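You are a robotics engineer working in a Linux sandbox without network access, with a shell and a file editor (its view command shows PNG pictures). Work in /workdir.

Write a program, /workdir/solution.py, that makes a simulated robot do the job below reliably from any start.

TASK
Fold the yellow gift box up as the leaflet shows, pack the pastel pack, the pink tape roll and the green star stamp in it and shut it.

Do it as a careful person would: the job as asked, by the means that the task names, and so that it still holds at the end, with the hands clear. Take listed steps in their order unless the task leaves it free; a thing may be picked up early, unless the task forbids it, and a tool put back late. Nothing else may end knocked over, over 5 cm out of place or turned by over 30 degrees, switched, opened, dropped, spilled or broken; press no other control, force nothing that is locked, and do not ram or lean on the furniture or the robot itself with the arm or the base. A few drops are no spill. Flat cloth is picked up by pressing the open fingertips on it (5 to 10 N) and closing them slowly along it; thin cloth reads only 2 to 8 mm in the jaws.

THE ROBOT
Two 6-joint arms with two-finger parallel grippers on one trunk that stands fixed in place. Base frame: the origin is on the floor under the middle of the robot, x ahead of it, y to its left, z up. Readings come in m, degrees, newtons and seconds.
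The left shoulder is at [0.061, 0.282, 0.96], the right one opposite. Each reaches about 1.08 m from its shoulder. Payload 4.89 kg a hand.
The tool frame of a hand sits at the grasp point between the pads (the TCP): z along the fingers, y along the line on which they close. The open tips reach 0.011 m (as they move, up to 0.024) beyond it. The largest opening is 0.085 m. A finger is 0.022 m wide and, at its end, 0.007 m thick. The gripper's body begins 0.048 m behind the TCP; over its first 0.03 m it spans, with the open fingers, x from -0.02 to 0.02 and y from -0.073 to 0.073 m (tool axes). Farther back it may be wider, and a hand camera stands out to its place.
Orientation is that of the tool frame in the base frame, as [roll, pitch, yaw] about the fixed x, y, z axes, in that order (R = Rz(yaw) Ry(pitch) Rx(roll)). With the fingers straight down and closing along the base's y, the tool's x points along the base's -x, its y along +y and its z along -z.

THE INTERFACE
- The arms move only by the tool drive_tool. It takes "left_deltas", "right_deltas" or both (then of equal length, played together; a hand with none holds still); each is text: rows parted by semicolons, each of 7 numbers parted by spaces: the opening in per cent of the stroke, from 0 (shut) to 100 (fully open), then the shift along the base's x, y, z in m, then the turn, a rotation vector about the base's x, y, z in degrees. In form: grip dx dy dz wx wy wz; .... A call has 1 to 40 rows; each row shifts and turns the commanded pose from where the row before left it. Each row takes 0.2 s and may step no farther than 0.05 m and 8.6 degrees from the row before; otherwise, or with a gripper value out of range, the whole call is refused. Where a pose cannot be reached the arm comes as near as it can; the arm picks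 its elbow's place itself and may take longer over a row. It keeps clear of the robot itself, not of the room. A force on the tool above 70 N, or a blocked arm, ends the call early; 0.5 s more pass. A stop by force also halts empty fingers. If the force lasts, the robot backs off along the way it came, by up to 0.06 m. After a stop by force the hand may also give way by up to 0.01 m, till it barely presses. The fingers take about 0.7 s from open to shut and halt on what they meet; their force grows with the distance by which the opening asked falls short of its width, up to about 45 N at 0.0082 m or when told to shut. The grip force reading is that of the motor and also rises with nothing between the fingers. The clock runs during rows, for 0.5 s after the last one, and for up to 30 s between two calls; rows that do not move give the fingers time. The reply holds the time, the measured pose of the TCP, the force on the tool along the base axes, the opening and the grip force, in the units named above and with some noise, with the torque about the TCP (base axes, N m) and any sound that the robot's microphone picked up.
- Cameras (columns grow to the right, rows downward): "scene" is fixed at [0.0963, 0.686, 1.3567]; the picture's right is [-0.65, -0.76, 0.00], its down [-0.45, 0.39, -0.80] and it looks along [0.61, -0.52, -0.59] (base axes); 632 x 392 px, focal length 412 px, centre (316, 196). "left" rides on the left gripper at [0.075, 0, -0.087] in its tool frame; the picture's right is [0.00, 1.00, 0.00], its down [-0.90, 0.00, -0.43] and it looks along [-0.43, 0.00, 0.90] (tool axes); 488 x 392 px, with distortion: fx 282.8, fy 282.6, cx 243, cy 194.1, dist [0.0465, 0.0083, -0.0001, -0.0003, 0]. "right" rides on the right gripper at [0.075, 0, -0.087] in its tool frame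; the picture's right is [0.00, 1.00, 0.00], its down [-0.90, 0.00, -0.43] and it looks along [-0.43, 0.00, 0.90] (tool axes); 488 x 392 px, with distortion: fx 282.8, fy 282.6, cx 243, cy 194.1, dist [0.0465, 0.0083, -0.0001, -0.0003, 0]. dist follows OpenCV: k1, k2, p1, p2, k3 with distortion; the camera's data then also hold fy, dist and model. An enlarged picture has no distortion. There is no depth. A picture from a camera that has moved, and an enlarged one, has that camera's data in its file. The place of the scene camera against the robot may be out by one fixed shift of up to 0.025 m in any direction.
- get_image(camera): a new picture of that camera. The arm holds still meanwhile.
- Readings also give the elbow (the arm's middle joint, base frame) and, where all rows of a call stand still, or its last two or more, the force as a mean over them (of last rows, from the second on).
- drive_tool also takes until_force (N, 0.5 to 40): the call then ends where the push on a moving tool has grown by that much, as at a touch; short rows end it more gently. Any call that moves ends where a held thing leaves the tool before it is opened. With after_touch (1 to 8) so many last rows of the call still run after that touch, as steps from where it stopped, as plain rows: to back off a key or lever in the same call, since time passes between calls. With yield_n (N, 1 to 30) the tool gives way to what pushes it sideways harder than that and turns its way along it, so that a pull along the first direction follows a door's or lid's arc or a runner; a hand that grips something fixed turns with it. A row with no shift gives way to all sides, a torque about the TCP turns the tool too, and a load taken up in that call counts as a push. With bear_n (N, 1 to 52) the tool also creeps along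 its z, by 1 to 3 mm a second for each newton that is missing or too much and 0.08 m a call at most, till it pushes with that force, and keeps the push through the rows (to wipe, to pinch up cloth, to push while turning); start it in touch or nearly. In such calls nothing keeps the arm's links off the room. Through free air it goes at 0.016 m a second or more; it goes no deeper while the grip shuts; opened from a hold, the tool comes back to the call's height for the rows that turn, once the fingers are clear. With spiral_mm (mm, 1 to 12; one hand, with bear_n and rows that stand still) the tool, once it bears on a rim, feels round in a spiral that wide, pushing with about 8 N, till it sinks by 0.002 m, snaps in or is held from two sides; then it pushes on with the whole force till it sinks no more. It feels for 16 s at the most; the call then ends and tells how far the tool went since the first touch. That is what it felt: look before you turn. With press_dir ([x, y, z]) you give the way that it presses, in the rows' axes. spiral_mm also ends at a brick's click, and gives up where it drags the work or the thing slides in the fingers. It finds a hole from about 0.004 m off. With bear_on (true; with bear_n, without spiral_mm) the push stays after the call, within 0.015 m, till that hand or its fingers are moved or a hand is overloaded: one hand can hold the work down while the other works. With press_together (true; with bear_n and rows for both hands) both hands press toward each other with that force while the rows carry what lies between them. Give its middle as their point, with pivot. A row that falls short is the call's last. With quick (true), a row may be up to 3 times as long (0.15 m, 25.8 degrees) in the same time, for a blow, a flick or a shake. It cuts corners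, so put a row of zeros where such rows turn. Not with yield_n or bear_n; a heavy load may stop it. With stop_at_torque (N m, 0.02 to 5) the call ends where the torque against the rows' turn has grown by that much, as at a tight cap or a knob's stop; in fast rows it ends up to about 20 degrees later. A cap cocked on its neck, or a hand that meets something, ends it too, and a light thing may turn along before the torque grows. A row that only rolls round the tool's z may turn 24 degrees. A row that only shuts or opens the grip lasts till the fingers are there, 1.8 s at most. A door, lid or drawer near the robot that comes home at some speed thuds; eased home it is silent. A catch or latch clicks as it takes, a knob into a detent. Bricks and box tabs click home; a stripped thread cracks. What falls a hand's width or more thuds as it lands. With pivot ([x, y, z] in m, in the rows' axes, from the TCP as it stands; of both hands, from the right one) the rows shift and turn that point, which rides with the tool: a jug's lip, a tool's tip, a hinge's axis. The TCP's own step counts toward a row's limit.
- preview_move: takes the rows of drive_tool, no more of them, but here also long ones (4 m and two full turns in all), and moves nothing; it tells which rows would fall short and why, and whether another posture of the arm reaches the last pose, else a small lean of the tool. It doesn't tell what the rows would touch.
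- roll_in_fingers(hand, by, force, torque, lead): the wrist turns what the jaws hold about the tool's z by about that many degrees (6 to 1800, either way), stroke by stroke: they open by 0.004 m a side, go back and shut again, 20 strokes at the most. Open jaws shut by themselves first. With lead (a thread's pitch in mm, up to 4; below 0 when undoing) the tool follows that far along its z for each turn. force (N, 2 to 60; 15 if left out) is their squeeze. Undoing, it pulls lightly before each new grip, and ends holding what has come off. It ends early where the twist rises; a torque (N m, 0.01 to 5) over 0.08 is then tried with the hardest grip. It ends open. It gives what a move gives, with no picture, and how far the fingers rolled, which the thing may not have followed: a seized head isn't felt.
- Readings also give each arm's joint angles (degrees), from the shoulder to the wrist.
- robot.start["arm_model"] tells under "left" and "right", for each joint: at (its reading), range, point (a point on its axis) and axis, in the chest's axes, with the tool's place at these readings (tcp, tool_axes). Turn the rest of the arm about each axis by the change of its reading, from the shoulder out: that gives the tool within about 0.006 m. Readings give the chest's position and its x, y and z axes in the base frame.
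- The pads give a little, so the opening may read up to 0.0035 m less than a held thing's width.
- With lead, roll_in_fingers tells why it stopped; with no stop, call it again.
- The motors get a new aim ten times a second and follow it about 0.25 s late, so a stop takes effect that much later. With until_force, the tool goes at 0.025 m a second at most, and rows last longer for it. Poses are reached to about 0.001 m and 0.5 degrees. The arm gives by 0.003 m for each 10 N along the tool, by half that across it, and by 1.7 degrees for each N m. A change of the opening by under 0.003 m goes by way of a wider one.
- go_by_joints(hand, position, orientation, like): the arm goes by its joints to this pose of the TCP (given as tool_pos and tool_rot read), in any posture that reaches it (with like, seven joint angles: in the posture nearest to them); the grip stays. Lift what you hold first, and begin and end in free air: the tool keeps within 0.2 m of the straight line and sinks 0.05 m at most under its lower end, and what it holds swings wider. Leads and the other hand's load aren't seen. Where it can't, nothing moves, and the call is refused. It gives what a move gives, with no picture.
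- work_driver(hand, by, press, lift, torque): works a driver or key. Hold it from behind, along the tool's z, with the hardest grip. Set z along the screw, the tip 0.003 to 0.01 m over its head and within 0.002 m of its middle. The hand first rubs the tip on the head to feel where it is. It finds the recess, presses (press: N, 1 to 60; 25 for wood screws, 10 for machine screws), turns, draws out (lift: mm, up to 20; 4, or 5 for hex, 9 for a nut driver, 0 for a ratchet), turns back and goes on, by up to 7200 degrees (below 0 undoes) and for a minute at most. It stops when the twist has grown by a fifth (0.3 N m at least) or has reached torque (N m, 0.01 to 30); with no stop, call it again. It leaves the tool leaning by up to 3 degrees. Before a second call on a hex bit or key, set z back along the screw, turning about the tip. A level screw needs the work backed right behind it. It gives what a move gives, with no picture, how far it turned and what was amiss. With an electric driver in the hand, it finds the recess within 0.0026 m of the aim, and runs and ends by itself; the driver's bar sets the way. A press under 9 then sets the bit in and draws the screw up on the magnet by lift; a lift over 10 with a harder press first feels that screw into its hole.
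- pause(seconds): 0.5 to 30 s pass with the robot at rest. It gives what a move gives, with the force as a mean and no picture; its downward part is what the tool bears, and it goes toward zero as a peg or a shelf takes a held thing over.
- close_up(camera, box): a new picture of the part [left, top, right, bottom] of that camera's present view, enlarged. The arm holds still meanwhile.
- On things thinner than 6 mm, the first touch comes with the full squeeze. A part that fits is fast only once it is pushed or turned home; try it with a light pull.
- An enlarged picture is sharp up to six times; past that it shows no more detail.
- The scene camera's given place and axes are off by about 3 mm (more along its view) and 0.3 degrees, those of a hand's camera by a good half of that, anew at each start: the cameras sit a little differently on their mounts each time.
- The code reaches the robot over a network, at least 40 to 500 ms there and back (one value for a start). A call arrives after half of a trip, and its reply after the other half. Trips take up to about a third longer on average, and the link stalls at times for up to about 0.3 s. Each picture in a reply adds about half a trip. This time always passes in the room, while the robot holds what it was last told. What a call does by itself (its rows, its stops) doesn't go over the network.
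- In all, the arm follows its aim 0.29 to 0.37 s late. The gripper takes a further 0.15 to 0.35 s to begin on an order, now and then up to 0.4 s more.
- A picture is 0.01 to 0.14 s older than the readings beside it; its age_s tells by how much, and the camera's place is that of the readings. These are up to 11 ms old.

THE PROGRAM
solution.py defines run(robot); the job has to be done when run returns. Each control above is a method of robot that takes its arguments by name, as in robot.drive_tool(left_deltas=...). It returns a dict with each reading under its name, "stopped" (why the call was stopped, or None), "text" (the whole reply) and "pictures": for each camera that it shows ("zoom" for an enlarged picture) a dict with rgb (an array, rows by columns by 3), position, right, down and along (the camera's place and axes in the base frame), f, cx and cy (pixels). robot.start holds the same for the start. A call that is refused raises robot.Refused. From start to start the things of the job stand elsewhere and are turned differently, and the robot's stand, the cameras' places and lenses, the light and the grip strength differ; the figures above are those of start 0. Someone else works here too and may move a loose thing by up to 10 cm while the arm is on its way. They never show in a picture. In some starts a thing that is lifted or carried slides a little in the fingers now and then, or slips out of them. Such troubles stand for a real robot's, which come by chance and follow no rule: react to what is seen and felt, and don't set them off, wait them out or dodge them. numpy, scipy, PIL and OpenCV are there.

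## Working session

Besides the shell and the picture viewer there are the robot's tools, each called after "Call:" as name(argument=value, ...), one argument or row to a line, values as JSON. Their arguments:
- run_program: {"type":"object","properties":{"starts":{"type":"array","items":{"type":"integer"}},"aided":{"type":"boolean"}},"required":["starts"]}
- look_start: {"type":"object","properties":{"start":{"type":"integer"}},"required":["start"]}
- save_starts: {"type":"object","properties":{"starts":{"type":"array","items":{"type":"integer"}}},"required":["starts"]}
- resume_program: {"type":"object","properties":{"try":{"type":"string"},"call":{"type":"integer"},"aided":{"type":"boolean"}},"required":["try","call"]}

Start 0 reads:
t: 0.0
left_tool_pos: [0.6751, 0.2896, 1.0071]
left_tool_rot: [-180.0, 0.0, -180.0]
left_contact_force: [0.1, -0.2, 0.6]
left_ft_torque: [0.02, -0.02, 0.0]
left_gripper_width: 0.0853
left_gripper_force: 0.1
left_joint angles: [-0.3, 19.0, 0.0, 87.7, 106.7, 90.0, -0.4]
left_elbow: [0.1968, 0.4144, 1.3605]
right_tool_pos: [0.5343, -0.1696, 1.0624]
right_tool_rot: [180.0, 0.0, -180.0]
right_contact_force: [-1.1, -0.6, 0.2]
right_ft_torque: [-0.02, 0.02, -0.01]
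right_gripper_width: 0.0851
right_gripper_force: 0.0
right_joint angles: [13.4, 4.8, 0.0, 96.9, 101.7, 90.0, 13.4]
right_elbow: [0.0925, -0.4013, 1.385]
chest position: [-0.0001, 0.0001, 0.96]
chest axes: [[1.0, -0.0002, 0.0], [0.0002, 1.0, 0.0], [0.0, 0.0, 1.0]]
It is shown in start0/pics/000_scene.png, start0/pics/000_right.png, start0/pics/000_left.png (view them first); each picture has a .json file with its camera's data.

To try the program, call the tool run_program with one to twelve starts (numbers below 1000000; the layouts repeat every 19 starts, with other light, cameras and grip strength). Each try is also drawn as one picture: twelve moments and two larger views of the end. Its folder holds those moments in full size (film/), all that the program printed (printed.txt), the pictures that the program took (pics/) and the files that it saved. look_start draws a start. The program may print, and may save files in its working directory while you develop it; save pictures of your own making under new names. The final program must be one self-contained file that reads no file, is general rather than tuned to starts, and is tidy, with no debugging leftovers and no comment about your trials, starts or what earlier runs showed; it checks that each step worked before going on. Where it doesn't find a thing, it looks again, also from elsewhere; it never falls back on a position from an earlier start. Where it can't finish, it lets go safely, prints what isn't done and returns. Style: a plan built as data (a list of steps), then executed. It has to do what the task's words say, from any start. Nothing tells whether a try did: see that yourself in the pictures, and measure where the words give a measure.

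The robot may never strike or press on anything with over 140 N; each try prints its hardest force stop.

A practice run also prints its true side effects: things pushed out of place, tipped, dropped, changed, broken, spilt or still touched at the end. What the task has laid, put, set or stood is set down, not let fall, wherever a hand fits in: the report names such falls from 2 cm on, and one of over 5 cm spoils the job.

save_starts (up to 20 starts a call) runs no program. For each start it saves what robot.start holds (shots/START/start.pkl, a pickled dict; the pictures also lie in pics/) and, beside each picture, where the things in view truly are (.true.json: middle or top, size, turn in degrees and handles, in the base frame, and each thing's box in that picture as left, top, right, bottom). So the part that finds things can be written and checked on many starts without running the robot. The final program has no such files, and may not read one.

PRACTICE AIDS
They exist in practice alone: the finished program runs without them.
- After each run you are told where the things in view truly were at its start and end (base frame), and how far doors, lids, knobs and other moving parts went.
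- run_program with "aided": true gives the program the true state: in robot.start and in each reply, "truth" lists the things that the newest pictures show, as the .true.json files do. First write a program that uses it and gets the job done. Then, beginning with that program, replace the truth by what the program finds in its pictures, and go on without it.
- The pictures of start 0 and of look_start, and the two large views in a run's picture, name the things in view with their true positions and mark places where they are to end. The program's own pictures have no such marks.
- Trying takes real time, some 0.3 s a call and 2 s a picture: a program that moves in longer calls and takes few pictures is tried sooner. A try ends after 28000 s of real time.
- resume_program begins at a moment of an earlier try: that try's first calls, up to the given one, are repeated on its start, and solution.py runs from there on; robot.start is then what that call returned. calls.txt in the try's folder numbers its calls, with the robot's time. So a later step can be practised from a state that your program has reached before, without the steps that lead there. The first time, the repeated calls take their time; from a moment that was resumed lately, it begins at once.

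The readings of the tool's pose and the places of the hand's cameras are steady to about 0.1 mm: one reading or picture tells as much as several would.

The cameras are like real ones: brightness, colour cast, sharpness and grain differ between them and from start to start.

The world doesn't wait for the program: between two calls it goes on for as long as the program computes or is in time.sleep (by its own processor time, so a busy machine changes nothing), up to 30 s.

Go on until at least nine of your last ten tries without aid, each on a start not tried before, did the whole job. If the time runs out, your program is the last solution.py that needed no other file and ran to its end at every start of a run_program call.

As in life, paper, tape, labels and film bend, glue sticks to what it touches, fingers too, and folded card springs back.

```bash
cd /workdir; ls -laR . | head -50; cat start0/pics/*.json; nproc; free -g; python3 -V
```

```text
.:
total 16
drwxr-xr-x  4 agent agent 4096 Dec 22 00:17 .
drwxr-xr-x 22 root  root  4096 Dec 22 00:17 ..
drwxr-xr-x  2 agent agent 4096 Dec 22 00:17 pics
drwxr-xr-x  3 agent agent 4096 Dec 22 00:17 start0

./pics:
total 8
drwxr-xr-x 2 agent agent 4096 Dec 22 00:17 .
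drwxr-xr-x 4 agent agent 4096 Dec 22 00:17 ..

./start0:
total 12
drwxr-xr-x 3 agent agent 4096 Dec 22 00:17 .
drwxr-xr-x 4 agent agent 4096 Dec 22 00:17 ..
drwxr-xr-x 2 agent agent 4096 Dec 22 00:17 pics

./start0/pics:
total 884
drwxr-xr-x 2 agent agent   4096 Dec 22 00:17 .
drwxr-xr-x 3 agent agent   4096 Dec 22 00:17 ..
-rw-r--r-- 1 agent agent    272 Jan  1  1970 000_left.json
-rw-r--r-- 1 agent agent 269732 Jan  1  1970 000_left.png
-rw-r--r-- 1 agent agent    275 Jan  1  1970 000_right.json
-rw-r--r-- 1 agent agent 237155 Jan  1  1970 000_right.png
-rw-r--r-- 1 agent agent    198 Jan  1  1970 000_scene.json
-rw-r--r-- 1 agent agent 372778 Jan  1  1970 000_scene.png
{"position": [0.5992, 0.2883, 1.0941], "right": [-0.0009, 1.0, -0.0006], "down": [0.9028, 0.0011, 0.43], "along": [0.43, -0.0002, -0.9028], "f": 282.8, "cx": 243.0, "cy": 194.1, "fy": 282.6, "dist": [0.0465, 0.0083, -0.0001, -0.0003, 0], "model": "radial", "age_s": 0.033}{"position": [0.4592, -0.1695, 1.1496], "right": [-0.0007, 1.0, 0.0005], "down": [0.9027, 0.0004, 0.4304], "along": [0.4304, 0.0007, -0.9027], "f": 282.8, "cx": 243.0, "cy": 194.1, "fy": 282.6, "dist": [0.0465, 0.0083, -0.0001, -0.0003, 0], "model": "radial", "age_s": 0.039}{"position": [0.0963, 0.686, 1.3567], "right": [-0.6489, -0.7609, 0.0], "down": [-0.4525, 0.3859, -0.8039], "along": [0.6117, -0.5217, -0.5947], "f": 412.3, "cx": 316.0, "cy": 196.0, "age_s": 0.085}2
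               total        used        free      shared  buff/cache   available
Mem:               3           0           3           0           0           3
Swap:              0           0           0
Python 3.13.15
```

View /workdir/start0/pics/000_scene.png

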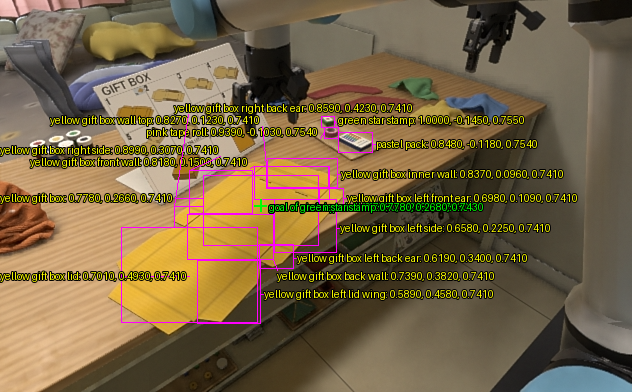

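View /workdir/start0/pics/000_right.png

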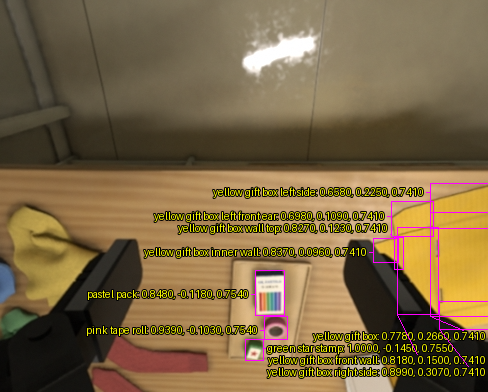

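View /workdir/start0/pics/000_left.png

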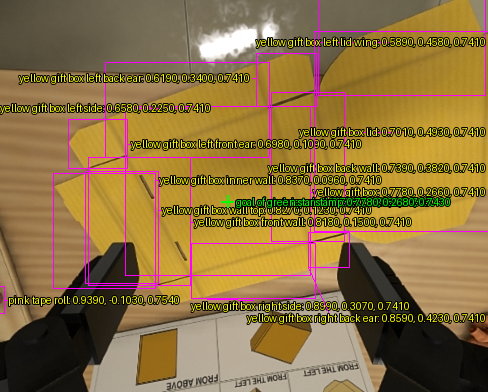

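Call:
save_starts(
  starts=[0,1,2,3,4,5,6,7,8,9,10,11,12,13,14,15,16,17,18],
)

```text
shots/0: start.pkl, pics/000_scene.true.json, pics/000_right.true.json, pics/000_left.true.json
shots/1: start.pkl, pics/000_scene.true.json, pics/000_right.true.json, pics/000_left.true.json
shots/2: start.pkl, pics/000_scene.true.json, pics/000_right.true.json, pics/000_left.true.json
shots/3: start.pkl, pics/000_scene.true.json, pics/000_right.true.json, pics/000_left.true.json
shots/4: start.pkl, pics/000_scene.true.json, pics/000_right.true.json, pics/000_left.true.json
shots/5: start.pkl, pics/000_scene.true.json, pics/000_right.true.json, pics/000_left.true.json
shots/6: start.pkl, pics/000_scene.true.json, pics/000_right.true.json, pics/000_left.true.json
shots/7: start.pkl, pics/000_scene.true.json, pics/000_right.true.json, pics/000_left.true.json
shots/8: start.pkl, pics/000_scene.true.json, pics/000_right.true.json, pics/000_left.true.json
shots/9: start.pkl, pics/000_scene.true.json, pics/000_right.true.json, pics/000_left.true.json
shots/10: start.pkl, pics/000_scene.true.json, pics/000_right.true.json, pics/000_left.true.json
shots/11: start.pkl, pics/000_scene.true.json, pics/000_right.true.json, pics/000_left.true.json
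shots/12: start.pkl, pics/000_scene.true.json, pics/000_right.true.json, pics/000_left.true.json
shots/13: start.pkl, pics/000_scene.true.json, pics/000_right.true.json, pics/000_left.true.json
shots/14: start.pkl, pics/000_scene.true.json, pics/000_right.true.json, pics/000_left.true.json
shots/15: start.pkl, pics/000_scene.true.json, pics/000_right.true.json, pics/000_left.true.json
shots/16: start.pkl, pics/000_scene.true.json, pics/000_right.true.json, pics/000_left.true.json
shots/17: start.pkl, pics/000_scene.true.json, pics/000_right.true.json, pics/000_left.true.json
shots/18: start.pkl, pics/000_scene.true.json, pics/000_right.true.json, pics/000_left.true.json
```

```bash
cd /workdir; ls -la shots/0 shots/0/pics; cat shots/0/pics/000_scene.true.json; echo; python3 -c "
import pickle
s=pickle.load(open('shots/0/start.pkl','rb'))
for k,v in s.items():
    if k=='pictures':
        for c,p in v.items(): print(c,{a:(b.shape if a=='rgb' else b) for a,b in p.items()})
    else: print(k,repr(v))
"; pip list 2>/dev/null
```

```text
shots/0:
total 1864
drwxr-xr-x  3 agent agent    4096 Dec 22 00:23 .
drwxr-xr-x 21 agent agent    4096 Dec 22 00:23 ..
drwxr-xr-x  2 agent agent    4096 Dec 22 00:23 pics
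-rw-r--r--  1 agent agent 1895913 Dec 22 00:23 start.pkl

shots/0/pics:
total 844
drwxr-xr-x 2 agent agent   4096 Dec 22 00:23 .
drwxr-xr-x 3 agent agent   4096 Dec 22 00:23 ..
-rw-r--r-- 1 agent agent    272 Jan  1  1970 000_left.json
-rw-r--r-- 1 agent agent 246829 Jan  1  1970 000_left.png
-rw-r--r-- 1 agent agent   3337 Jan  1  1970 000_left.true.json
-rw-r--r-- 1 agent agent    275 Jan  1  1970 000_right.json
-rw-r--r-- 1 agent agent 223556 Jan  1  1970 000_right.png
-rw-r--r-- 1 agent agent   3262 Jan  1  1970 000_right.true.json
-rw-r--r-- 1 agent agent    198 Jan  1  1970 000_scene.json
-rw-r--r-- 1 agent agent 353750 Jan  1  1970 000_scene.png
-rw-r--r-- 1 agent agent   3407 Jan  1  1970 000_scene.true.json
{"time_s": 0.0, "things": [{"name": "yellow gift box", "centre": [0.778, 0.266, 0.741], "size": [0.203, 0.193, 0.003], "yaw": 19.0, "tilt": 0, "foot_top_z": [0.74, 0.743], "box": [203, 175, 318, 245]}, {"name": "pastel pack", "centre": [0.848, -0.118, 0.754], "size": [0.05, 0.09, 0.016], "yaw": 93.0, "tilt": 0, "foot_top_z": [0.746, 0.762], "box": [338, 132, 372, 152]}, {"name": "yellow gift box inside", "top": [0.778, 0.268, 0.743], "size": [0.176, 0.156], "yaw": 19.0}, {"name": "pink tape roll", "centre": [0.939, -0.103, 0.754], "size": [0.044, 0.044, 0.016], "yaw": 87.0, "tilt": 0, "foot_top_z": [0.746, 0.762], "box": [324, 127, 338, 138]}, {"name": "green star stamp", "centre": [1.0, -0.145, 0.755], "size": [0.03, 0.04, 0.018], "yaw": 75.0, "tilt": 0, "foot_top_z": [0.746, 0.764], "box": [321, 116, 334, 127]}, {"name": "yellow gift box left side", "centre": [0.658, 0.225, 0.741], "moves": "turns", "axis": [-0.32, 0.95, 0.0], "pivot": [0.682, 0.233, 0.741], "now": 0.0, "shut_open": [90.0, 0.0], "box": [274, 199, 336, 252]}, {"name": "yellow gift box left back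 ear", "centre": [0.619, 0.34, 0.741], "handles": [[0.621, 0.364, 0.741]], "moves": "turns", "axis": [0.95, 0.32, 0.0], "pivot": [0.627, 0.313, 0.741], "now": 0.0, "shut_open": [90.0, 0.0], "box": [259, 244, 293, 268]}, {"name": "yellow gift box back wall", "centre": [0.739, 0.382, 0.741], "moves": "turns", "axis": [0.95, 0.32, 0.0], "pivot": [0.747, 0.358, 0.741], "now": -0.0, "shut_open": [90.0, 0.0], "box": [187, 214, 273, 259]}, {"name": "yellow gift box left front ear", "centre": [0.698, 0.109, 0.741], "handles": [[0.715, 0.091, 0.741]], "moves": "turns", "axis": [-0.95, -0.32, 0.0], "pivot": [0.688, 0.137, 0.741], "now": -0.0, "shut_open": [90.0, 0.0], "box": [319, 188, 343, 205]}, {"name": "yellow gift box left lid wing", "centre": [0.589, 0.458, 0.741], "handles": [[0.571, 0.464, 0.741]], "moves": "turns", "axis": [-0.32, 0.95, 0.0], "pivot": [0.609, 0.461, 0.741], "now": 0.0, "shut_open": [90.0, 0.0], "box": [197, 260, 260, 323]}, {"name": "yellow gift box front wall", "centre": [0.818, 0.15, 0.741], "moves": "turns", "axis": [-0.95, -0.32, 0.0], "pivot": [0.81, 0.175, 0.741], "now": -0.0, "shut_open": [90.0, 0.0], "box": [254, 166, 329, 199]}, {"name": "yellow gift box lid", "centre": [0.701, 0.493, 0.741], "moves": "turns", "axis": [0.95, 0.32, 0.0], "pivot": [0.731, 0.406, 0.741], "now": -0.0, "shut_open": [90.0, 0.0], "box": [121, 227, 257, 322]}, {"name": "yellow gift box right side", "centre": [0.899, 0.307, 0.741], "moves": "turns", "axis": [0.32, -0.95, 0.0], "pivot": [0.874, 0.299, 0.741], "now": 0.0, "shut_open": [90.0, 0.0], "box": [189, 170, 252, 213]}, {"name": "yellow gift box wall top", "centre": [0.827, 0.123, 0.741], "moves": "turns", "axis": [-0.95, -0.32, 0.0], "pivot": [0.826, 0.127, 0.741], "now": -0.0, "shut_open": [90.0, 0.0], "box": [266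, 166, 328, 188]}, {"name": "yellow gift box right back ear", "centre": [0.859, 0.423, 0.741], "handles": [[0.848, 0.442, 0.741]], "moves": "turns", "axis": [0.95, 0.32, 0.0], "pivot": [0.869, 0.396, 0.741], "now": 0.0, "shut_open": [90.0, 0.0], "box": [174, 206, 203, 227]}, {"name": "yellow gift box inner wall", "centre": [0.837, 0.096, 0.741], "handles": [[0.842, 0.08, 0.741]], "moves": "turns", "axis": [-0.95, -0.32, 0.0], "pivot": [0.829, 0.12, 0.741], "now": 0.0, "shut_open": [90.0, 0.0], "box": [267, 158, 337, 187]}]}
stopped None
text 't: 0.0\nleft_tool_pos: [0.6751, 0.2896, 1.0071]\nleft_tool_rot: [-180.0, 0.0, -180.0]\nleft_contact_force: [0.1, -0.2, 0.6]\nleft_ft_torque: [0.02, -0.02, 0.0]\nleft_gripper_width: 0.0853\nleft_gripper_force: 0.1\nleft_joint angles: [-0.3, 19.0, 0.0, 87.7, 106.7, 90.0, -0.4]\nleft_elbow: [0.1968, 0.4144, 1.3605]\nright_tool_pos: [0.5343, -0.1696, 1.0624]\nright_tool_rot: [180.0, 0.0, -180.0]\nright_contact_force: [-1.1, -0.6, 0.2]\nright_ft_torque: [-0.02, 0.02, -0.01]\nright_gripper_width: 0.0851\nright_gripper_force: 0.0\nright_joint angles: [13.4, 4.8, 0.0, 96.9, 101.7, 90.0, 13.4]\nright_elbow: [0.0925, -0.4013, 1.385]\nchest position: [-0.0001, 0.0001, 0.96]\nchest axes: [[1.0, -0.0002, 0.0], [0.0002, 1.0, 0.0], [0.0, 0.0, 1.0]]'
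t 0.0
left_tool_pos [0.6751, 0.2896, 1.0071]
left_tool_rot [-180.0, 0.0, -180.0]
left_contact_force [0.1, -0.2, 0.6]
left_ft_torque [0.02, -0.02, 0.0]
left_gripper_width 0.0853
left_gripper_force 0.1
left_joint angles [-0.3, 19.0, 0.0, 87.7, 106.7, 90.0, -0.4]
left_elbow [0.1968, 0.4144, 1.3605]
right_tool_pos [0.5343, -0.1696, 1.0624]
right_tool_rot [180.0, 0.0, -180.0]
right_contact_force [-1.1, -0.6, 0.2]
right_ft_torque [-0.02, 0.02, -0.01]
right_gripper_width 0.0851
right_gripper_force 0.0
right_joint angles [13.4, 4.8, 0.0, 96.9, 101.7, 90.0, 13.4]
right_elbow [0.0925, -0.4013, 1.385]
chest position [-0.0001, 0.0001, 0.96]
chest axes [[1.0, -0.0002, 0.0], [0.0002, 1.0, 0.0], [0.0, 0.0, 1.0]]
scene {'position': array([0.0963, 0.686 , 1.3567]), 'right': array([-0.6489, -0.7609,  0.    ]), 'down': array([-0.4525,  0.3859, -0.8039]), 'along': array([ 0.6117, -0.5217, -0.5947]), 'f': 412.3, 'cx': 316.0, 'cy': 196.0, 'age_s': 0.085, 'rgb': (392, 632, 3)}
right {'position': array([ 0.4592, -0.1695,  1.1496]), 'right': array([-7.e-04,  1.e+00,  5.e-04]), 'down': array([9.027e-01, 4.000e-04, 4.304e-01]), 'along': array([ 4.304e-01,  7.000e-04, -9.027e-01]), 'f': 282.8, 'cx': 243.0, 'cy': 194.1, 'fy': 282.6, 'dist': array([ 0.0465,  0.0083, -0.0001, -0.0003,  0.    ]), 'model': 'radial', 'age_s': 0.039, 'rgb': (392, 488, 3)}
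left {'position': array([0.5992, 0.2883, 1.0941]), 'right': array([-9.e-04,  1.e+00, -6.e-04]), 'down': array([0.9028, 0.0011, 0.43  ]), 'along': array([ 4.300e-01, -2.000e-04, -9.028e-01]), 'f': 282.8, 'cx': 243.0, 'cy': 194.1, 'fy': 282.6, 'dist': array([ 0.0465,  0.0083, -0.0001, -0.0003,  0.    ]), 'model': 'radial', 'age_s': 0.033, 'rgb': (392, 488, 3)}
arm_model {'left': {'at': [-0.34, 19.03, 0.0, 87.69, 106.72, 89.98, -0.36], 'range': [[-170.0, 170.0], [-95.0, 112.0], [0.0, 0.0], [2.0, 164.0], [-66.0, 273.0], [-170.0, 170.0], [-175.0, 175.0]], 'point': [[0.06, 0.42, 0.0], [0.0608, 0.282, 0.0], [0.0608, 0.282, 0.0], [0.1986, 0.4138, 0.4018], [0.574, 0.4161, 0.289], [0.5748, 0.2891, 0.289], [0.6748, 0.2897, 0.189]], 'axis': [[0.0, 0.0, -1.0], [-0.006, 1.0, 0.0], [0.0, 0.0, 0.0], [-0.006, 1.0, 0.0], [0.006, -1.0, 0.0], [1.0, 0.006, 0.0001], [-0.0001, 0.0003, 1.0]], 'slides': [False, False, False, False, False, False, False], 'tcp': [0.6748, 0.2896, 0.047], 'tool_axes': [[-1.0, 0.0002, -0.0001], [0.0002, 1.0, -0.0003], [0.0001, -0.0003, -1.0]]}, 'right': {'at': [13.37, 4.76, 0.0, 96.87, 101.67, 89.97, 13.39], 'range': [[-170.0, 170.0], [-95.0, 112.0], [0.0, 0.0], [2.0, 164.0], [-66.0, 273.0], [-170.0, 170.0], [-175.0, 175.0]], 'point': [[0.06, -0.42, 0.0], [0.0281, -0.2857, 0.0], [0.0281, -0.2857, 0.0], [0.0927, -0.405, 0.4235], [0.4663, -0.3162, 0.3445], [0.4369, -0.1927, 0.3445], [0.5342, -0.1695, 0.2445]], 'axis': [[0.0, 0.0, 1.0], [-0.2312, 0.9729, 0.0], [0.0, 0.0, 0.0], [-0.2312, 0.9729, 0.0], [0.2312, -0.9729, 0.0], [-0.9729, -0.2312, -0.0006], [0.0005, 0.0006, -1.0]], 'slides': [False, False, False, False, False, False, False], 'tcp': [0.5343, -0.1694, 0.1025], 'tool_axes': [[-1.0, 0.0004, -0.0005], [0.0004, 1.0, 0.0006], [0.0005, 0.0006, -1.0]]}}
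```

```bash
cd /workdir; mkdir -p tmp; python3 -c "
import json,glob
for s in range(19):
    d={}
    for c in ['scene','left','right']:
        for t in json.load(open(f'shots/{s}/pics/000_{c}.true.json'))['things']: d[t['name']]=t
    print('----',s)
    for n,t in d.items():
        if 'moves' not in t: print(n,t.get('centre',t.get('top')),t['size'],t['yaw'],t.get('foot_top_z'))
    print([n.replace('yellow gift box ','') for n,t in d.items() if 'moves' in t])
"
python3 -c "
from PIL import Image
W,H=632,392
for k in range(0,19,6):
    im=Image.new('RGB',(W*3,H*2))
    for i in range(6):
        if k+i<19: im.paste(Image.open(f'shots/{k+i}/pics/000_scene.png'),((i%3)*W,(i//3)*H))
    im.save(f'tmp/scenes{k}.png')
"
```

```text
---- 0
yellow gift box [0.778, 0.266, 0.741] [0.203, 0.193, 0.003] 19.0 [0.74, 0.743]
pastel pack [0.848, -0.118, 0.754] [0.05, 0.09, 0.016] 93.0 [0.746, 0.762]
yellow gift box inside [0.778, 0.268, 0.743] [0.176, 0.156] 19.0 None
pink tape roll [0.939, -0.103, 0.754] [0.044, 0.044, 0.016] 87.0 [0.746, 0.762]
green star stamp [1.0, -0.145, 0.755] [0.03, 0.04, 0.018] 75.0 [0.746, 0.764]
['left side', 'left back ear', 'back wall', 'left front ear', 'left lid wing', 'front wall', 'lid', 'right side', 'wall top', 'right back ear', 'inner wall']
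---- 1
yellow gift box [0.802, 0.263, 0.741] [0.203, 0.193, 0.003] -6.0 [0.74, 0.743]
pastel pack [0.804, -0.106, 0.754] [0.05, 0.09, 0.016] -30.0 [0.746, 0.762]
yellow gift box inside [0.803, 0.265, 0.743] [0.176, 0.156] -6.0 None
pink tape roll [0.767, -0.191, 0.754] [0.044, 0.044, 0.016] -36.0 [0.746, 0.762]
green star stamp [0.7, -0.219, 0.755] [0.03, 0.04, 0.018] -48.0 [0.746, 0.764]
wooden board [0.766, -0.159, 0.745] [0.14, 0.26, 0.01] -36.0 [0.74, 0.75]Traceback (most recent call last):
  File "<string>", line 9, in <module>
    if 'moves' not in t: print(n,t.get('centre',t.get('top')),t['size'],t['yaw'],t.get('foot_top_z'))
                                                              ~^^^^^^^^
KeyError: 'size'
```

View /workdir/tmp/scenes0.png

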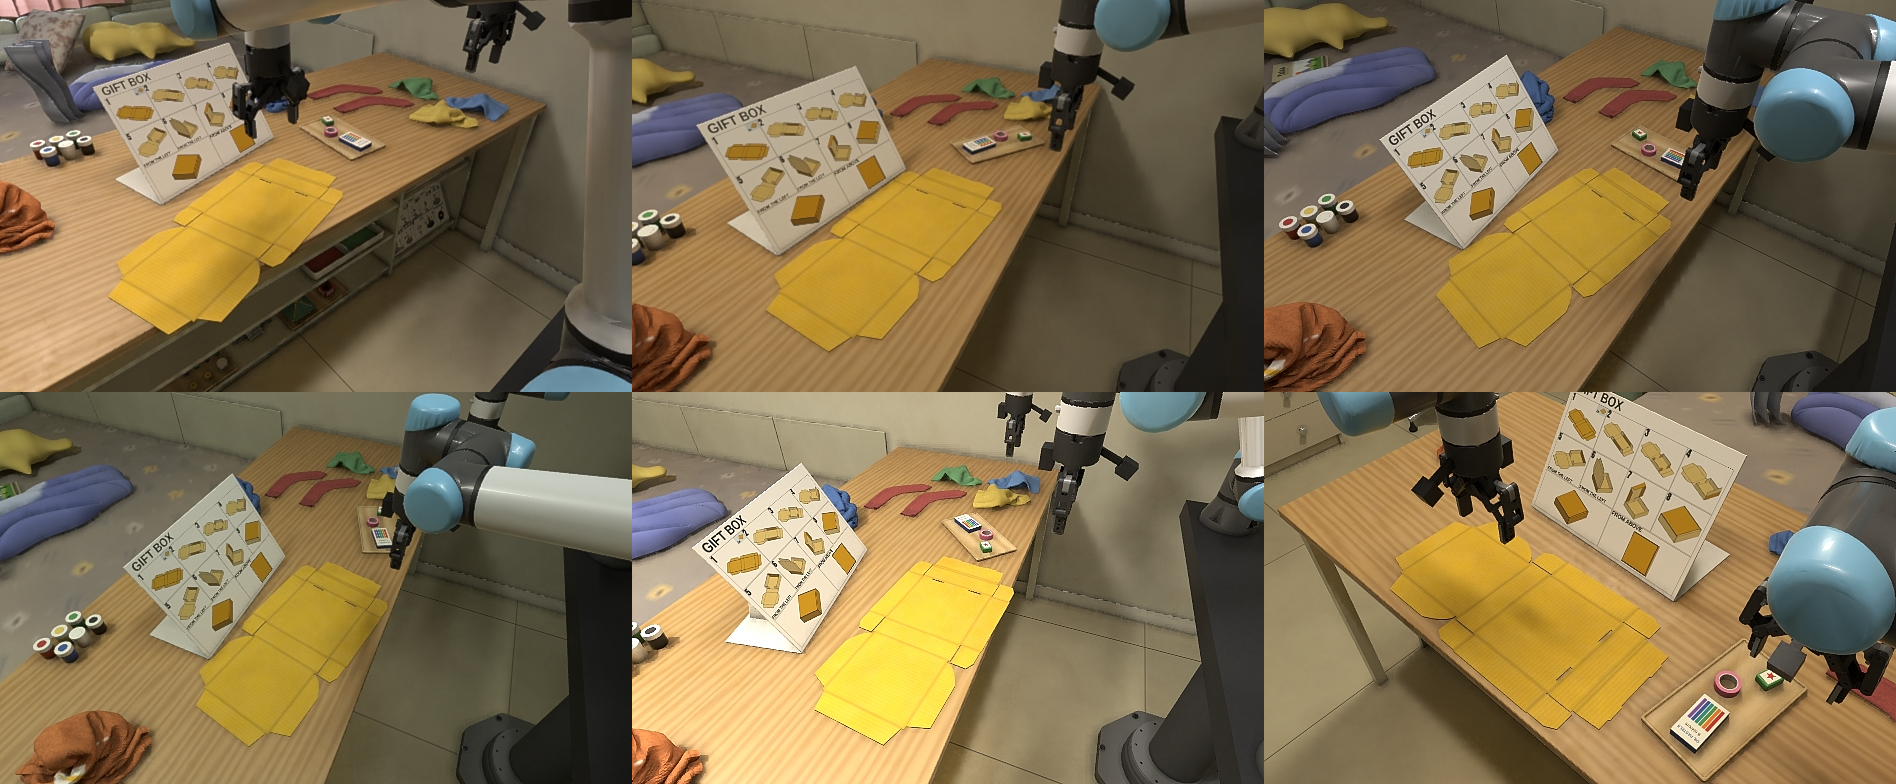

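```bash
cd /workdir; python3 -c "
import json,glob,pickle
for s in range(19):
    d={}
    for c in ['scene','left','right']:
        for t in json.load(open(f'shots/{s}/pics/000_{c}.true.json'))['things']: d[t['name']]=t
    st=pickle.load(open(f'shots/{s}/start.pkl','rb'))
    print('----',s,st['left_tool_pos'],st['left_tool_rot'],st['right_tool_pos'],st['right_tool_rot'],st['chest position'],st['pictures']['scene']['position'])
    for n,t in d.items():
        if 'moves' not in t and 'inside' not in n: print('  ',n,t.get('centre',t.get('top')),t.get('size'),t.get('yaw'),t.get('foot_top_z'))
"

```

```text
---- 0 [0.6751, 0.2896, 1.0071] [-180.0, 0.0, -180.0] [0.5343, -0.1696, 1.0624] [180.0, 0.0, -180.0] [-0.0001, 0.0001, 0.96] [0.0963 0.686  1.3567]
   yellow gift box [0.778, 0.266, 0.741] [0.203, 0.193, 0.003] 19.0 [0.74, 0.743]
   pastel pack [0.848, -0.118, 0.754] [0.05, 0.09, 0.016] 93.0 [0.746, 0.762]
   pink tape roll [0.939, -0.103, 0.754] [0.044, 0.044, 0.016] 87.0 [0.746, 0.762]
   green star stamp [1.0, -0.145, 0.755] [0.03, 0.04, 0.018] 75.0 [0.746, 0.764]
---- 1 [0.5134, 0.225, 1.0124] [-180.0, 0.0, -180.0] [0.579, -0.1654, 1.0016] [180.0, 0.0, -180.0] [0.0001, -0.0001, 0.9601] [0.3893 0.9145 1.3575]
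   yellow gift box [0.802, 0.263, 0.741] [0.203, 0.193, 0.003] -6.0 [0.74, 0.743]
   pastel pack [0.804, -0.106, 0.754] [0.05, 0.09, 0.016] -30.0 [0.746, 0.762]
   pink tape roll [0.767, -0.191, 0.754] [0.044, 0.044, 0.016] -36.0 [0.746, 0.762]
   green star stamp [0.7, -0.219, 0.755] [0.03, 0.04, 0.018] -48.0 [0.746, 0.764]
   wooden board [0.766, -0.159, 0.745] [0.14, 0.26, 0.01] -36.0 [0.74, 0.75]
   yellow face cloth [0.741, -0.42, 0.755] None None None
---- 2 [0.5359, 0.3102, 1.0569] [180.0, 0.0, 180.0] [0.5793, -0.2264, 1.0386] [180.0, 0.0, -180.0] [0.0001, 0.0, 0.96] [0.4013 0.8256 1.5026]
   yellow gift box [0.78, 0.273, 0.741] [0.203, 0.193, 0.003] -10.0 [0.74, 0.743]
   pastel pack [0.703, -0.067, 0.754] [0.05, 0.09, 0.016] 90.0 [0.746, 0.762]
   pink tape roll [0.795, -0.058, 0.754] [0.044, 0.044, 0.016] 84.0 [0.746, 0.762]
   green star stamp [0.853, -0.102, 0.755] [0.03, 0.04, 0.018] 72.0 [0.746, 0.764]
   yellow face cloth [0.741, -0.37, 0.755] None None None
   wooden board [0.768, -0.075, 0.745] [0.14, 0.26, 0.01] 84.0 [0.74, 0.75]
   blue face cloth [0.704, -0.545, 0.755] None None None
---- 3 [0.6162, 0.1043, 1.0276] [-180.0, 0.0, -180.0] [0.5397, -0.3199, 1.0179] [180.0, 0.0, -180.0] [0.0001, 0.0, 0.9599] [0.5428 0.714  1.5273]
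   yellow gift box [0.801, 0.128, 0.741] [0.203, 0.193, 0.003] -10.0 [0.74, 0.743]
   pastel pack [0.732, -0.259, 0.754] [0.05, 0.09, 0.016] 30.0 [0.746, 0.762]
   pink tape roll [0.787, -0.333, 0.754] [0.044, 0.044, 0.016] 24.0 [0.746, 0.762]
   green star stamp [0.777, -0.406, 0.755] [0.03, 0.04, 0.018] 12.0 [0.746, 0.764]
   wooden board [0.758, -0.318, 0.745] [0.14, 0.26, 0.01] 24.0 [0.74, 0.75]
---- 4 [0.5145, 0.2226, 1.0604] [180.0, 0.0, 180.0] [0.7224, -0.2808, 0.9932] [180.0, 0.0, 180.0] [-0.0001, 0.0, 0.9599] [0.4934 0.8621 1.3883]
   yellow gift box [0.764, 0.204, 0.741] [0.203, 0.193, 0.003] -5.0 [0.74, 0.743]
   pastel pack [0.832, -0.2, 0.754] [0.05, 0.09, 0.016] -127.0 [0.746, 0.762]
   pink tape roll [0.753, -0.154, 0.754] [0.044, 0.044, 0.016] -133.0 [0.746, 0.762]
   green star stamp [0.733, -0.083, 0.755] [0.03, 0.04, 0.018] -145.0 [0.746, 0.764]
   yellow face cloth [0.791, -0.42, 0.755] None None None
   wooden board [0.785, -0.156, 0.745] [0.14, 0.26, 0.01] -133.0 [0.74, 0.75]
   red sock [1.017, -0.331, 0.744] None None None
   blue face cloth [0.754, -0.595, 0.755] None None None
---- 5 [0.615, 0.2377, 1.0128] [-180.0, 0.0, -180.0] [0.6618, -0.2285, 1.0313] [-180.0, 0.0, -180.0] [-0.0001, -0.0, 0.9601] [ 0.2516 -0.2886  1.5277]
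   yellow gift box [0.68, 0.185, 0.741] [0.203, 0.193, 0.003] 0.0 [0.74, 0.743]
   pastel pack [0.695, -0.135, 0.754] [0.05, 0.09, 0.016] 87.0 [0.746, 0.762]
   pink tape roll [0.787, -0.13, 0.754] [0.044, 0.044, 0.016] 81.0 [0.746, 0.762]
   green star stamp [0.843, -0.177, 0.755] [0.03, 0.04, 0.018] 69.0 [0.746, 0.764]
   wooden board [0.759, -0.145, 0.745] [0.14, 0.26, 0.01] 81.0 [0.74, 0.75]
---- 6 [0.5832, 0.2973, 1.0079] [180.0, 0.0, -180.0] [0.6459, -0.2761, 1.0349] [-180.0, 0.0, -180.0] [0.0001, 0.0, 0.96] [0.5655 0.8534 1.5302]
   yellow gift box [0.774, 0.257, 0.741] [0.203, 0.193, 0.003] -18.0 [0.74, 0.743]
   pastel pack [0.701, -0.241, 0.754] [0.05, 0.09, 0.016] 174.0 [0.746, 0.762]
   pink tape roll [0.699, -0.149, 0.754] [0.044, 0.044, 0.016] 168.0 [0.746, 0.762]
   green star stamp [0.749, -0.095, 0.755] [0.03, 0.04, 0.018] 156.0 [0.746, 0.764]
   wooden board [0.714, -0.177, 0.745] [0.14, 0.26, 0.01] 168.0 [0.74, 0.75]
   yellow face cloth [0.741, -0.42, 0.755] None None None
---- 7 [0.6637, 0.2716, 1.0179] [-180.0, 0.0, -180.0] [0.6114, -0.2064, 1.0486] [-180.0, 0.0, -180.0] [0.0, 0.0, 0.9598] [0.0356 1.3145 1.9606]
   yellow gift box [0.807, 0.219, 0.741] [0.203, 0.193, 0.003] 17.0 [0.74, 0.743]
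   pastel pack [0.723, -0.112, 0.754] [0.05, 0.09, 0.016] 8.0 [0.746, 0.762]
   pink tape roll [0.746, -0.201, 0.754] [0.044, 0.044, 0.016] 2.0 [0.746, 0.762]
   green star stamp [0.71, -0.265, 0.755] [0.03, 0.04, 0.018] -10.0 [0.746, 0.764]
   wooden board [0.725, -0.177, 0.745] [0.14, 0.26, 0.01] 2.0 [0.74, 0.75]
---- 8 [0.6156, 0.167, 0.9937] [-180.0, 0.0, 180.0] [0.4841, -0.3528, 1.0408] [-180.0, 0.0, 180.0] [0.0002, -0.0001, 0.9602] [0.5799 0.6655 1.5559]
   yellow gift box [0.782, 0.051, 0.741] [0.203, 0.193, 0.003] -19.0 [0.74, 0.743]
   pastel pack [0.873, -0.301, 0.754] [0.05, 0.09, 0.016] -77.0 [0.746, 0.762]
   pink tape roll [0.786, -0.332, 0.754] [0.044, 0.044, 0.016] -83.0 [0.746, 0.762]
   green star stamp [0.719, -0.302, 0.755] [0.03, 0.04, 0.018] -95.0 [0.746, 0.764]
---- 9 [0.5932, 0.2732, 1.0396] [-180.0, 0.0, -180.0] [0.5911, -0.1898, 1.0114] [-180.0, 0.0, 180.0] [0.0001, 0.0, 0.9599] [0.1755 0.8149 1.4482]
   yellow gift box [0.691, 0.272, 0.741] [0.203, 0.193, 0.003] 26.0 [0.74, 0.743]
   pastel pack [0.708, -0.095, 0.754] [0.05, 0.09, 0.016] 108.0 [0.746, 0.762]
   pink tape roll [0.792, -0.057, 0.754] [0.044, 0.044, 0.016] 102.0 [0.746, 0.762]
   green star stamp [0.862, -0.081, 0.755] [0.03, 0.04, 0.018] 90.0 [0.746, 0.764]
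   wooden board [0.772, -0.082, 0.745] [0.14, 0.26, 0.01] 102.0 [0.74, 0.75]
   yellow face cloth [0.691, -0.42, 0.755] None None None
---- 10 [0.5734, 0.3605, 1.0232] [-180.0, 0.0, 180.0] [0.5401, -0.1491, 1.077] [180.0, 0.0, -180.0] [0.0, -0.0001, 0.9604] [0.1537 0.768  1.4148]
   yellow gift box [0.719, 0.244, 0.741] [0.203, 0.193, 0.003] 4.0 [0.74, 0.743]
   pastel pack [0.668, -0.173, 0.754] [0.05, 0.09, 0.016] 138.0 [0.746, 0.762]
   pink tape roll [0.721, -0.098, 0.754] [0.044, 0.044, 0.016] 132.0 [0.746, 0.762]
   green star stamp [0.793, -0.083, 0.755] [0.03, 0.04, 0.018] 120.0 [0.746, 0.764]
   wooden board [0.716, -0.129, 0.745] [0.14, 0.26, 0.01] 132.0 [0.74, 0.75]
---- 11 [0.5303, 0.1811, 0.9932] [-180.0, 0.0, -180.0] [0.6916, -0.3309, 0.9902] [180.0, 0.0, -180.0] [-0.0, -0.0001, 0.96] [0.5555 0.8324 1.4579]
   yellow gift box [0.821, 0.201, 0.741] [0.203, 0.193, 0.003] 1.0 [0.74, 0.743]
   pastel pack [0.742, -0.244, 0.754] [0.05, 0.09, 0.016] -164.0 [0.746, 0.762]
   pink tape roll [0.706, -0.159, 0.754] [0.044, 0.044, 0.016] -170.0 [0.746, 0.762]
   green star stamp [0.732, -0.091, 0.755] [0.03, 0.04, 0.018] 178.0 [0.746, 0.764]
   yellow face cloth [0.791, -0.47, 0.755] None None None
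   wooden board [0.73, -0.18, 0.745] [0.14, 0.26, 0.01] -170.0 [0.74, 0.75]
   blue face cloth [0.754, -0.645, 0.755] None None None
   red sock [1.017, -0.381, 0.744] None None None
---- 12 [0.4951, 0.3389, 1.0772] [180.0, 0.0, -180.0] [0.5503, -0.1075, 0.9894] [-180.0, 0.0, 180.0] [0.0001, -0.0001, 0.96] [0.4598 0.9932 1.3526]
   yellow gift box [0.691, 0.284, 0.741] [0.203, 0.193, 0.003] 6.0 [0.74, 0.743]
   pastel pack [0.602, -0.055, 0.754] [0.05, 0.09, 0.016] 108.0 [0.746, 0.762]
   pink tape roll [0.685, -0.016, 0.754] [0.044, 0.044, 0.016] 102.0 [0.746, 0.762]
   green star stamp [0.755, -0.04, 0.755] [0.03, 0.04, 0.018] 90.0 [0.746, 0.764]
   wooden board [0.665, -0.041, 0.745] [0.14, 0.26, 0.01] 102.0 [0.74, 0.75]
   yellow face cloth [0.691, -0.37, 0.755] None None None
---- 13 [0.7154, 0.2657, 0.9869] [180.0, 0.0, 180.0] [0.5803, -0.2422, 0.9879] [-180.0, 0.0, 180.0] [0.0001, -0.0, 0.9599] [0.2213 0.7123 1.4069]
   yellow gift box [0.695, 0.188, 0.741] [0.203, 0.193, 0.003] 1.0 [0.74, 0.743]
   pastel pack [0.778, -0.142, 0.754] [0.05, 0.09, 0.016] 94.0 [0.746, 0.762]
   pink tape roll [0.869, -0.124, 0.754] [0.044, 0.044, 0.016] 88.0 [0.746, 0.762]
   green star stamp [0.931, -0.164, 0.755] [0.03, 0.04, 0.018] 76.0 [0.746, 0.764]
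---- 14 [0.592, 0.268, 1.0209] [180.0, 0.0, -180.0] [0.6886, -0.3364, 1.0265] [-180.0, 0.0, 180.0] [-0.0001, 0.0001, 0.9598] [ 0.3328 -0.1998  1.6408]
   yellow gift box [0.787, 0.127, 0.741] [0.203, 0.193, 0.003] -1.0 [0.74, 0.743]
   pastel pack [0.858, -0.157, 0.754] [0.05, 0.09, 0.016] -75.0 [0.746, 0.762]
   pink tape roll [0.772, -0.191, 0.754] [0.044, 0.044, 0.016] -81.0 [0.746, 0.762]
   green star stamp [0.704, -0.163, 0.755] [0.03, 0.04, 0.018] -93.0 [0.746, 0.764]
   yellow face cloth [0.791, -0.52, 0.755] None None None
   wooden board [0.794, -0.167, 0.745] [0.14, 0.26, 0.01] -81.0 [0.74, 0.75]
---- 15 [0.6487, 0.2808, 0.9856] [-180.0, 0.0, 180.0] [0.7143, -0.2814, 0.9978] [-180.0, 0.0, 180.0] [-0.0, -0.0001, 0.96] [0.2522 1.1479 1.5455]
   yellow gift box [0.816, 0.216, 0.741] [0.203, 0.193, 0.003] 2.0 [0.74, 0.743]
   pastel pack [0.841, -0.188, 0.754] [0.05, 0.09, 0.016] -38.0 [0.746, 0.762]
   pink tape roll [0.793, -0.267, 0.754] [0.044, 0.044, 0.016] -44.0 [0.746, 0.762]
   green star stamp [0.722, -0.286, 0.755] [0.03, 0.04, 0.018] -56.0 [0.746, 0.764]
   wooden board [0.796, -0.235, 0.745] [0.14, 0.26, 0.01] -44.0 [0.74, 0.75]
   yellow face cloth [0.741, -0.47, 0.755] None None None
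   red sock [0.967, -0.38, 0.744] None None None
---- 16 [0.6221, 0.2371, 1.0613] [180.0, 0.0, 180.0] [0.6917, -0.385, 1.0292] [-179.9, 0.0, -180.0] [0.0001, 0.0001, 0.9599] [-0.0571  0.8528  1.5187]
   yellow gift box [0.834, 0.148, 0.741] [0.203, 0.193, 0.003] 10.0 [0.74, 0.743]
   pastel pack [0.875, -0.132, 0.754] [0.05, 0.09, 0.016] -77.0 [0.746, 0.762]
   pink tape roll [0.789, -0.163, 0.754] [0.044, 0.044, 0.016] -83.0 [0.746, 0.762]
   green star stamp [0.721, -0.133, 0.755] [0.03, 0.04, 0.018] -95.0 [0.746, 0.764]
   yellow face cloth [0.791, -0.47, 0.755] None None None
   blue face cloth [0.754, -0.645, 0.755] None None None
   wooden board [0.811, -0.14, 0.745] [0.14, 0.26, 0.01] -83.0 [0.74, 0.75]
   red sock [1.017, -0.381, 0.744] None None None
---- 17 [0.6306, 0.2374, 1.0225] [180.0, 0.0, 180.0] [0.5301, -0.3694, 1.0182] [-180.0, 0.0, -180.0] [-0.0002, 0.0001, 0.9602] [ 0.1975 -0.5706  1.8654]
   yellow gift box [0.755, 0.103, 0.741] [0.203, 0.193, 0.003] 2.0 [0.74, 0.743]
   pastel pack [0.809, -0.175, 0.754] [0.05, 0.09, 0.016] 17.0 [0.746, 0.762]
   pink tape roll [0.845, -0.26, 0.754] [0.044, 0.044, 0.016] 11.0 [0.746, 0.762]
   green star stamp [0.82, -0.329, 0.755] [0.03, 0.04, 0.018] -1.0 [0.746, 0.764]
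   yellow face cloth [0.741, -0.52, 0.755] None None None
---- 18 [0.588, 0.3343, 1.0657] [180.0, 0.0, -180.0] [0.6021, -0.2741, 1.0072] [-180.0, 0.0, -180.0] [-0.0001, 0.0001, 0.96] [ 0.3653 -0.3188  1.6056]
   yellow gift box [0.74, 0.196, 0.741] [0.203, 0.193, 0.003] -17.0 [0.74, 0.743]
   pastel pack [0.794, -0.132, 0.754] [0.05, 0.09, 0.016] -86.0 [0.746, 0.762]
   pink tape roll [0.704, -0.15, 0.754] [0.044, 0.044, 0.016] -92.0 [0.746, 0.762]
   green star stamp [0.642, -0.11, 0.755] [0.03, 0.04, 0.018] -104.0 [0.746, 0.764]
   wooden board [0.729, -0.13, 0.745] [0.14, 0.26, 0.01] -92.0 [0.74, 0.75]
   yellow face cloth [0.741, -0.47, 0.755] None None None
```

View /workdir/tmp/scenes6.png

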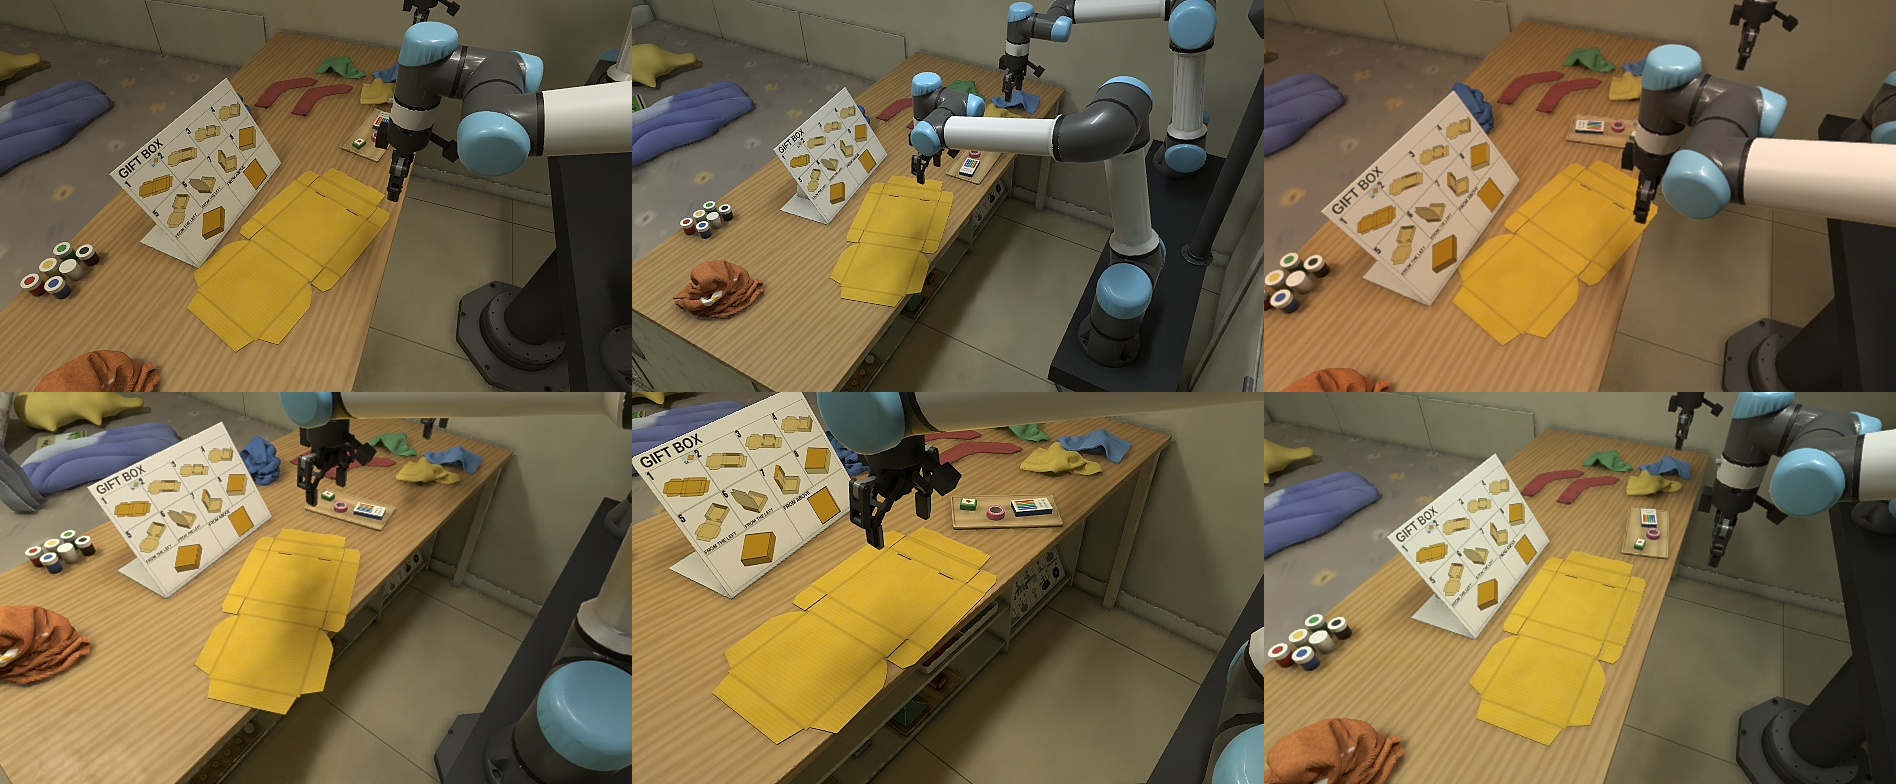

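View /workdir/tmp/scenes12.png

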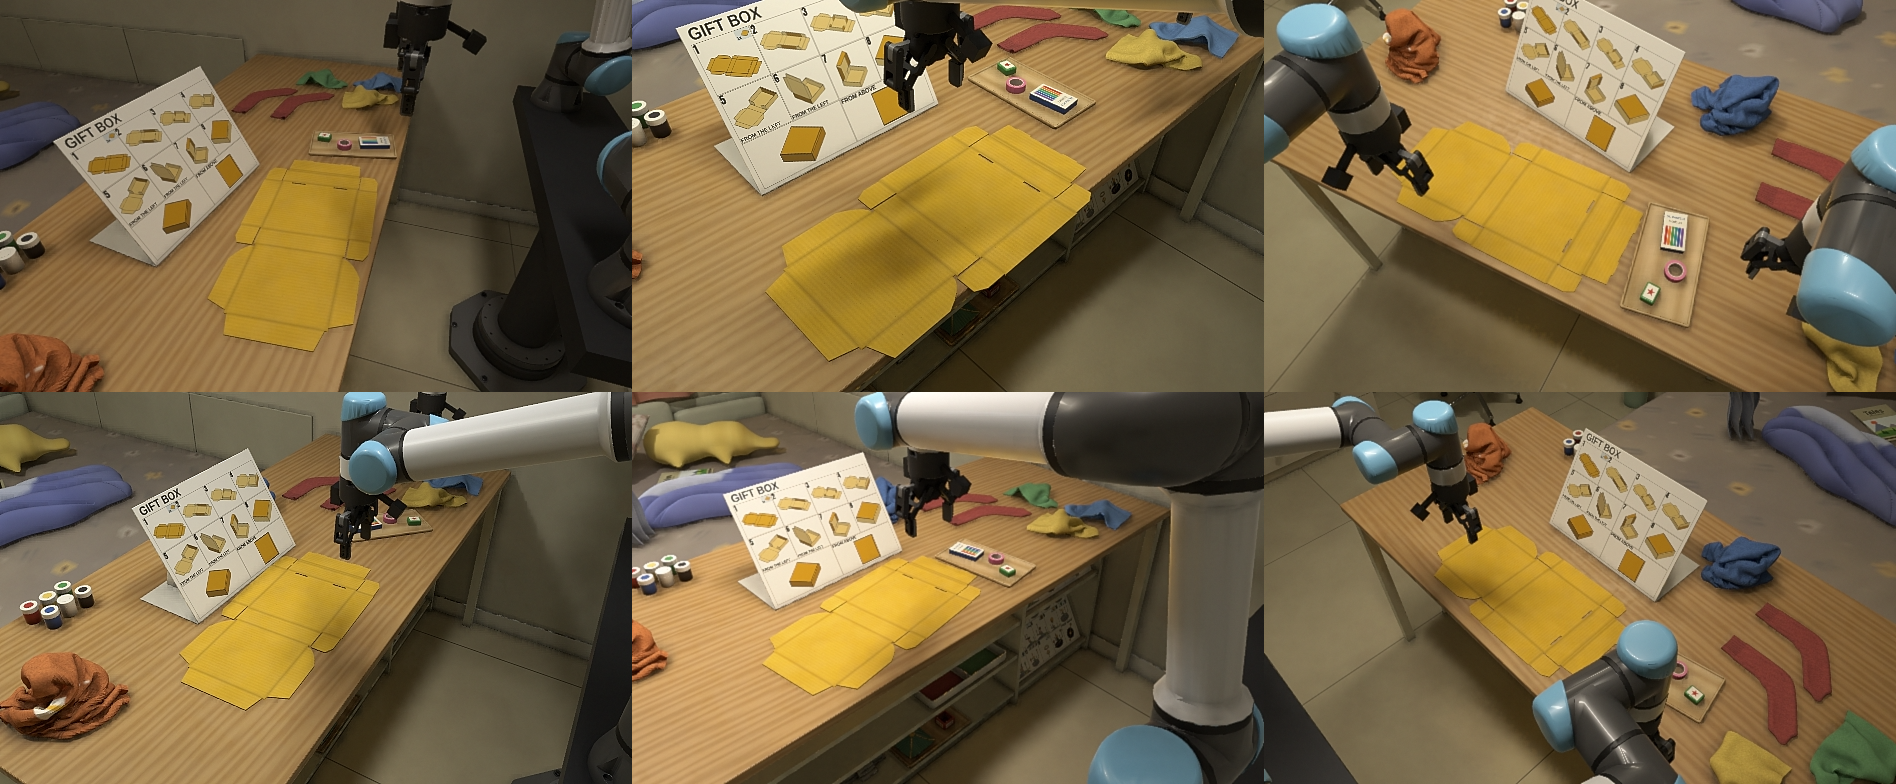

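```bash
cd /workdir; cat > solution.py <<'E'
import json
def run(robot):
    print(json.dumps(robot.start.get('truth')))
    for b in ([265,0,490,140],[265,70,490,210],[280,0,390,70],[370,20,480,90],[270,50,380,120],[360,70,470,140],[260,90,370,160],[340,120,450,190],[120,120,420,340],[120,120,280,240],[260,200,420,340],[370,240,550,392]):
        r=robot.close_up(camera='scene',box=b)
        print(r['text'], {k:(v.shape if k=='rgb' else v) for k,v in r['pictures']['zoom'].items()})
    print([m for m in dir(robot) if not m.startswith('_')])
E
```

```text
(no output)
```

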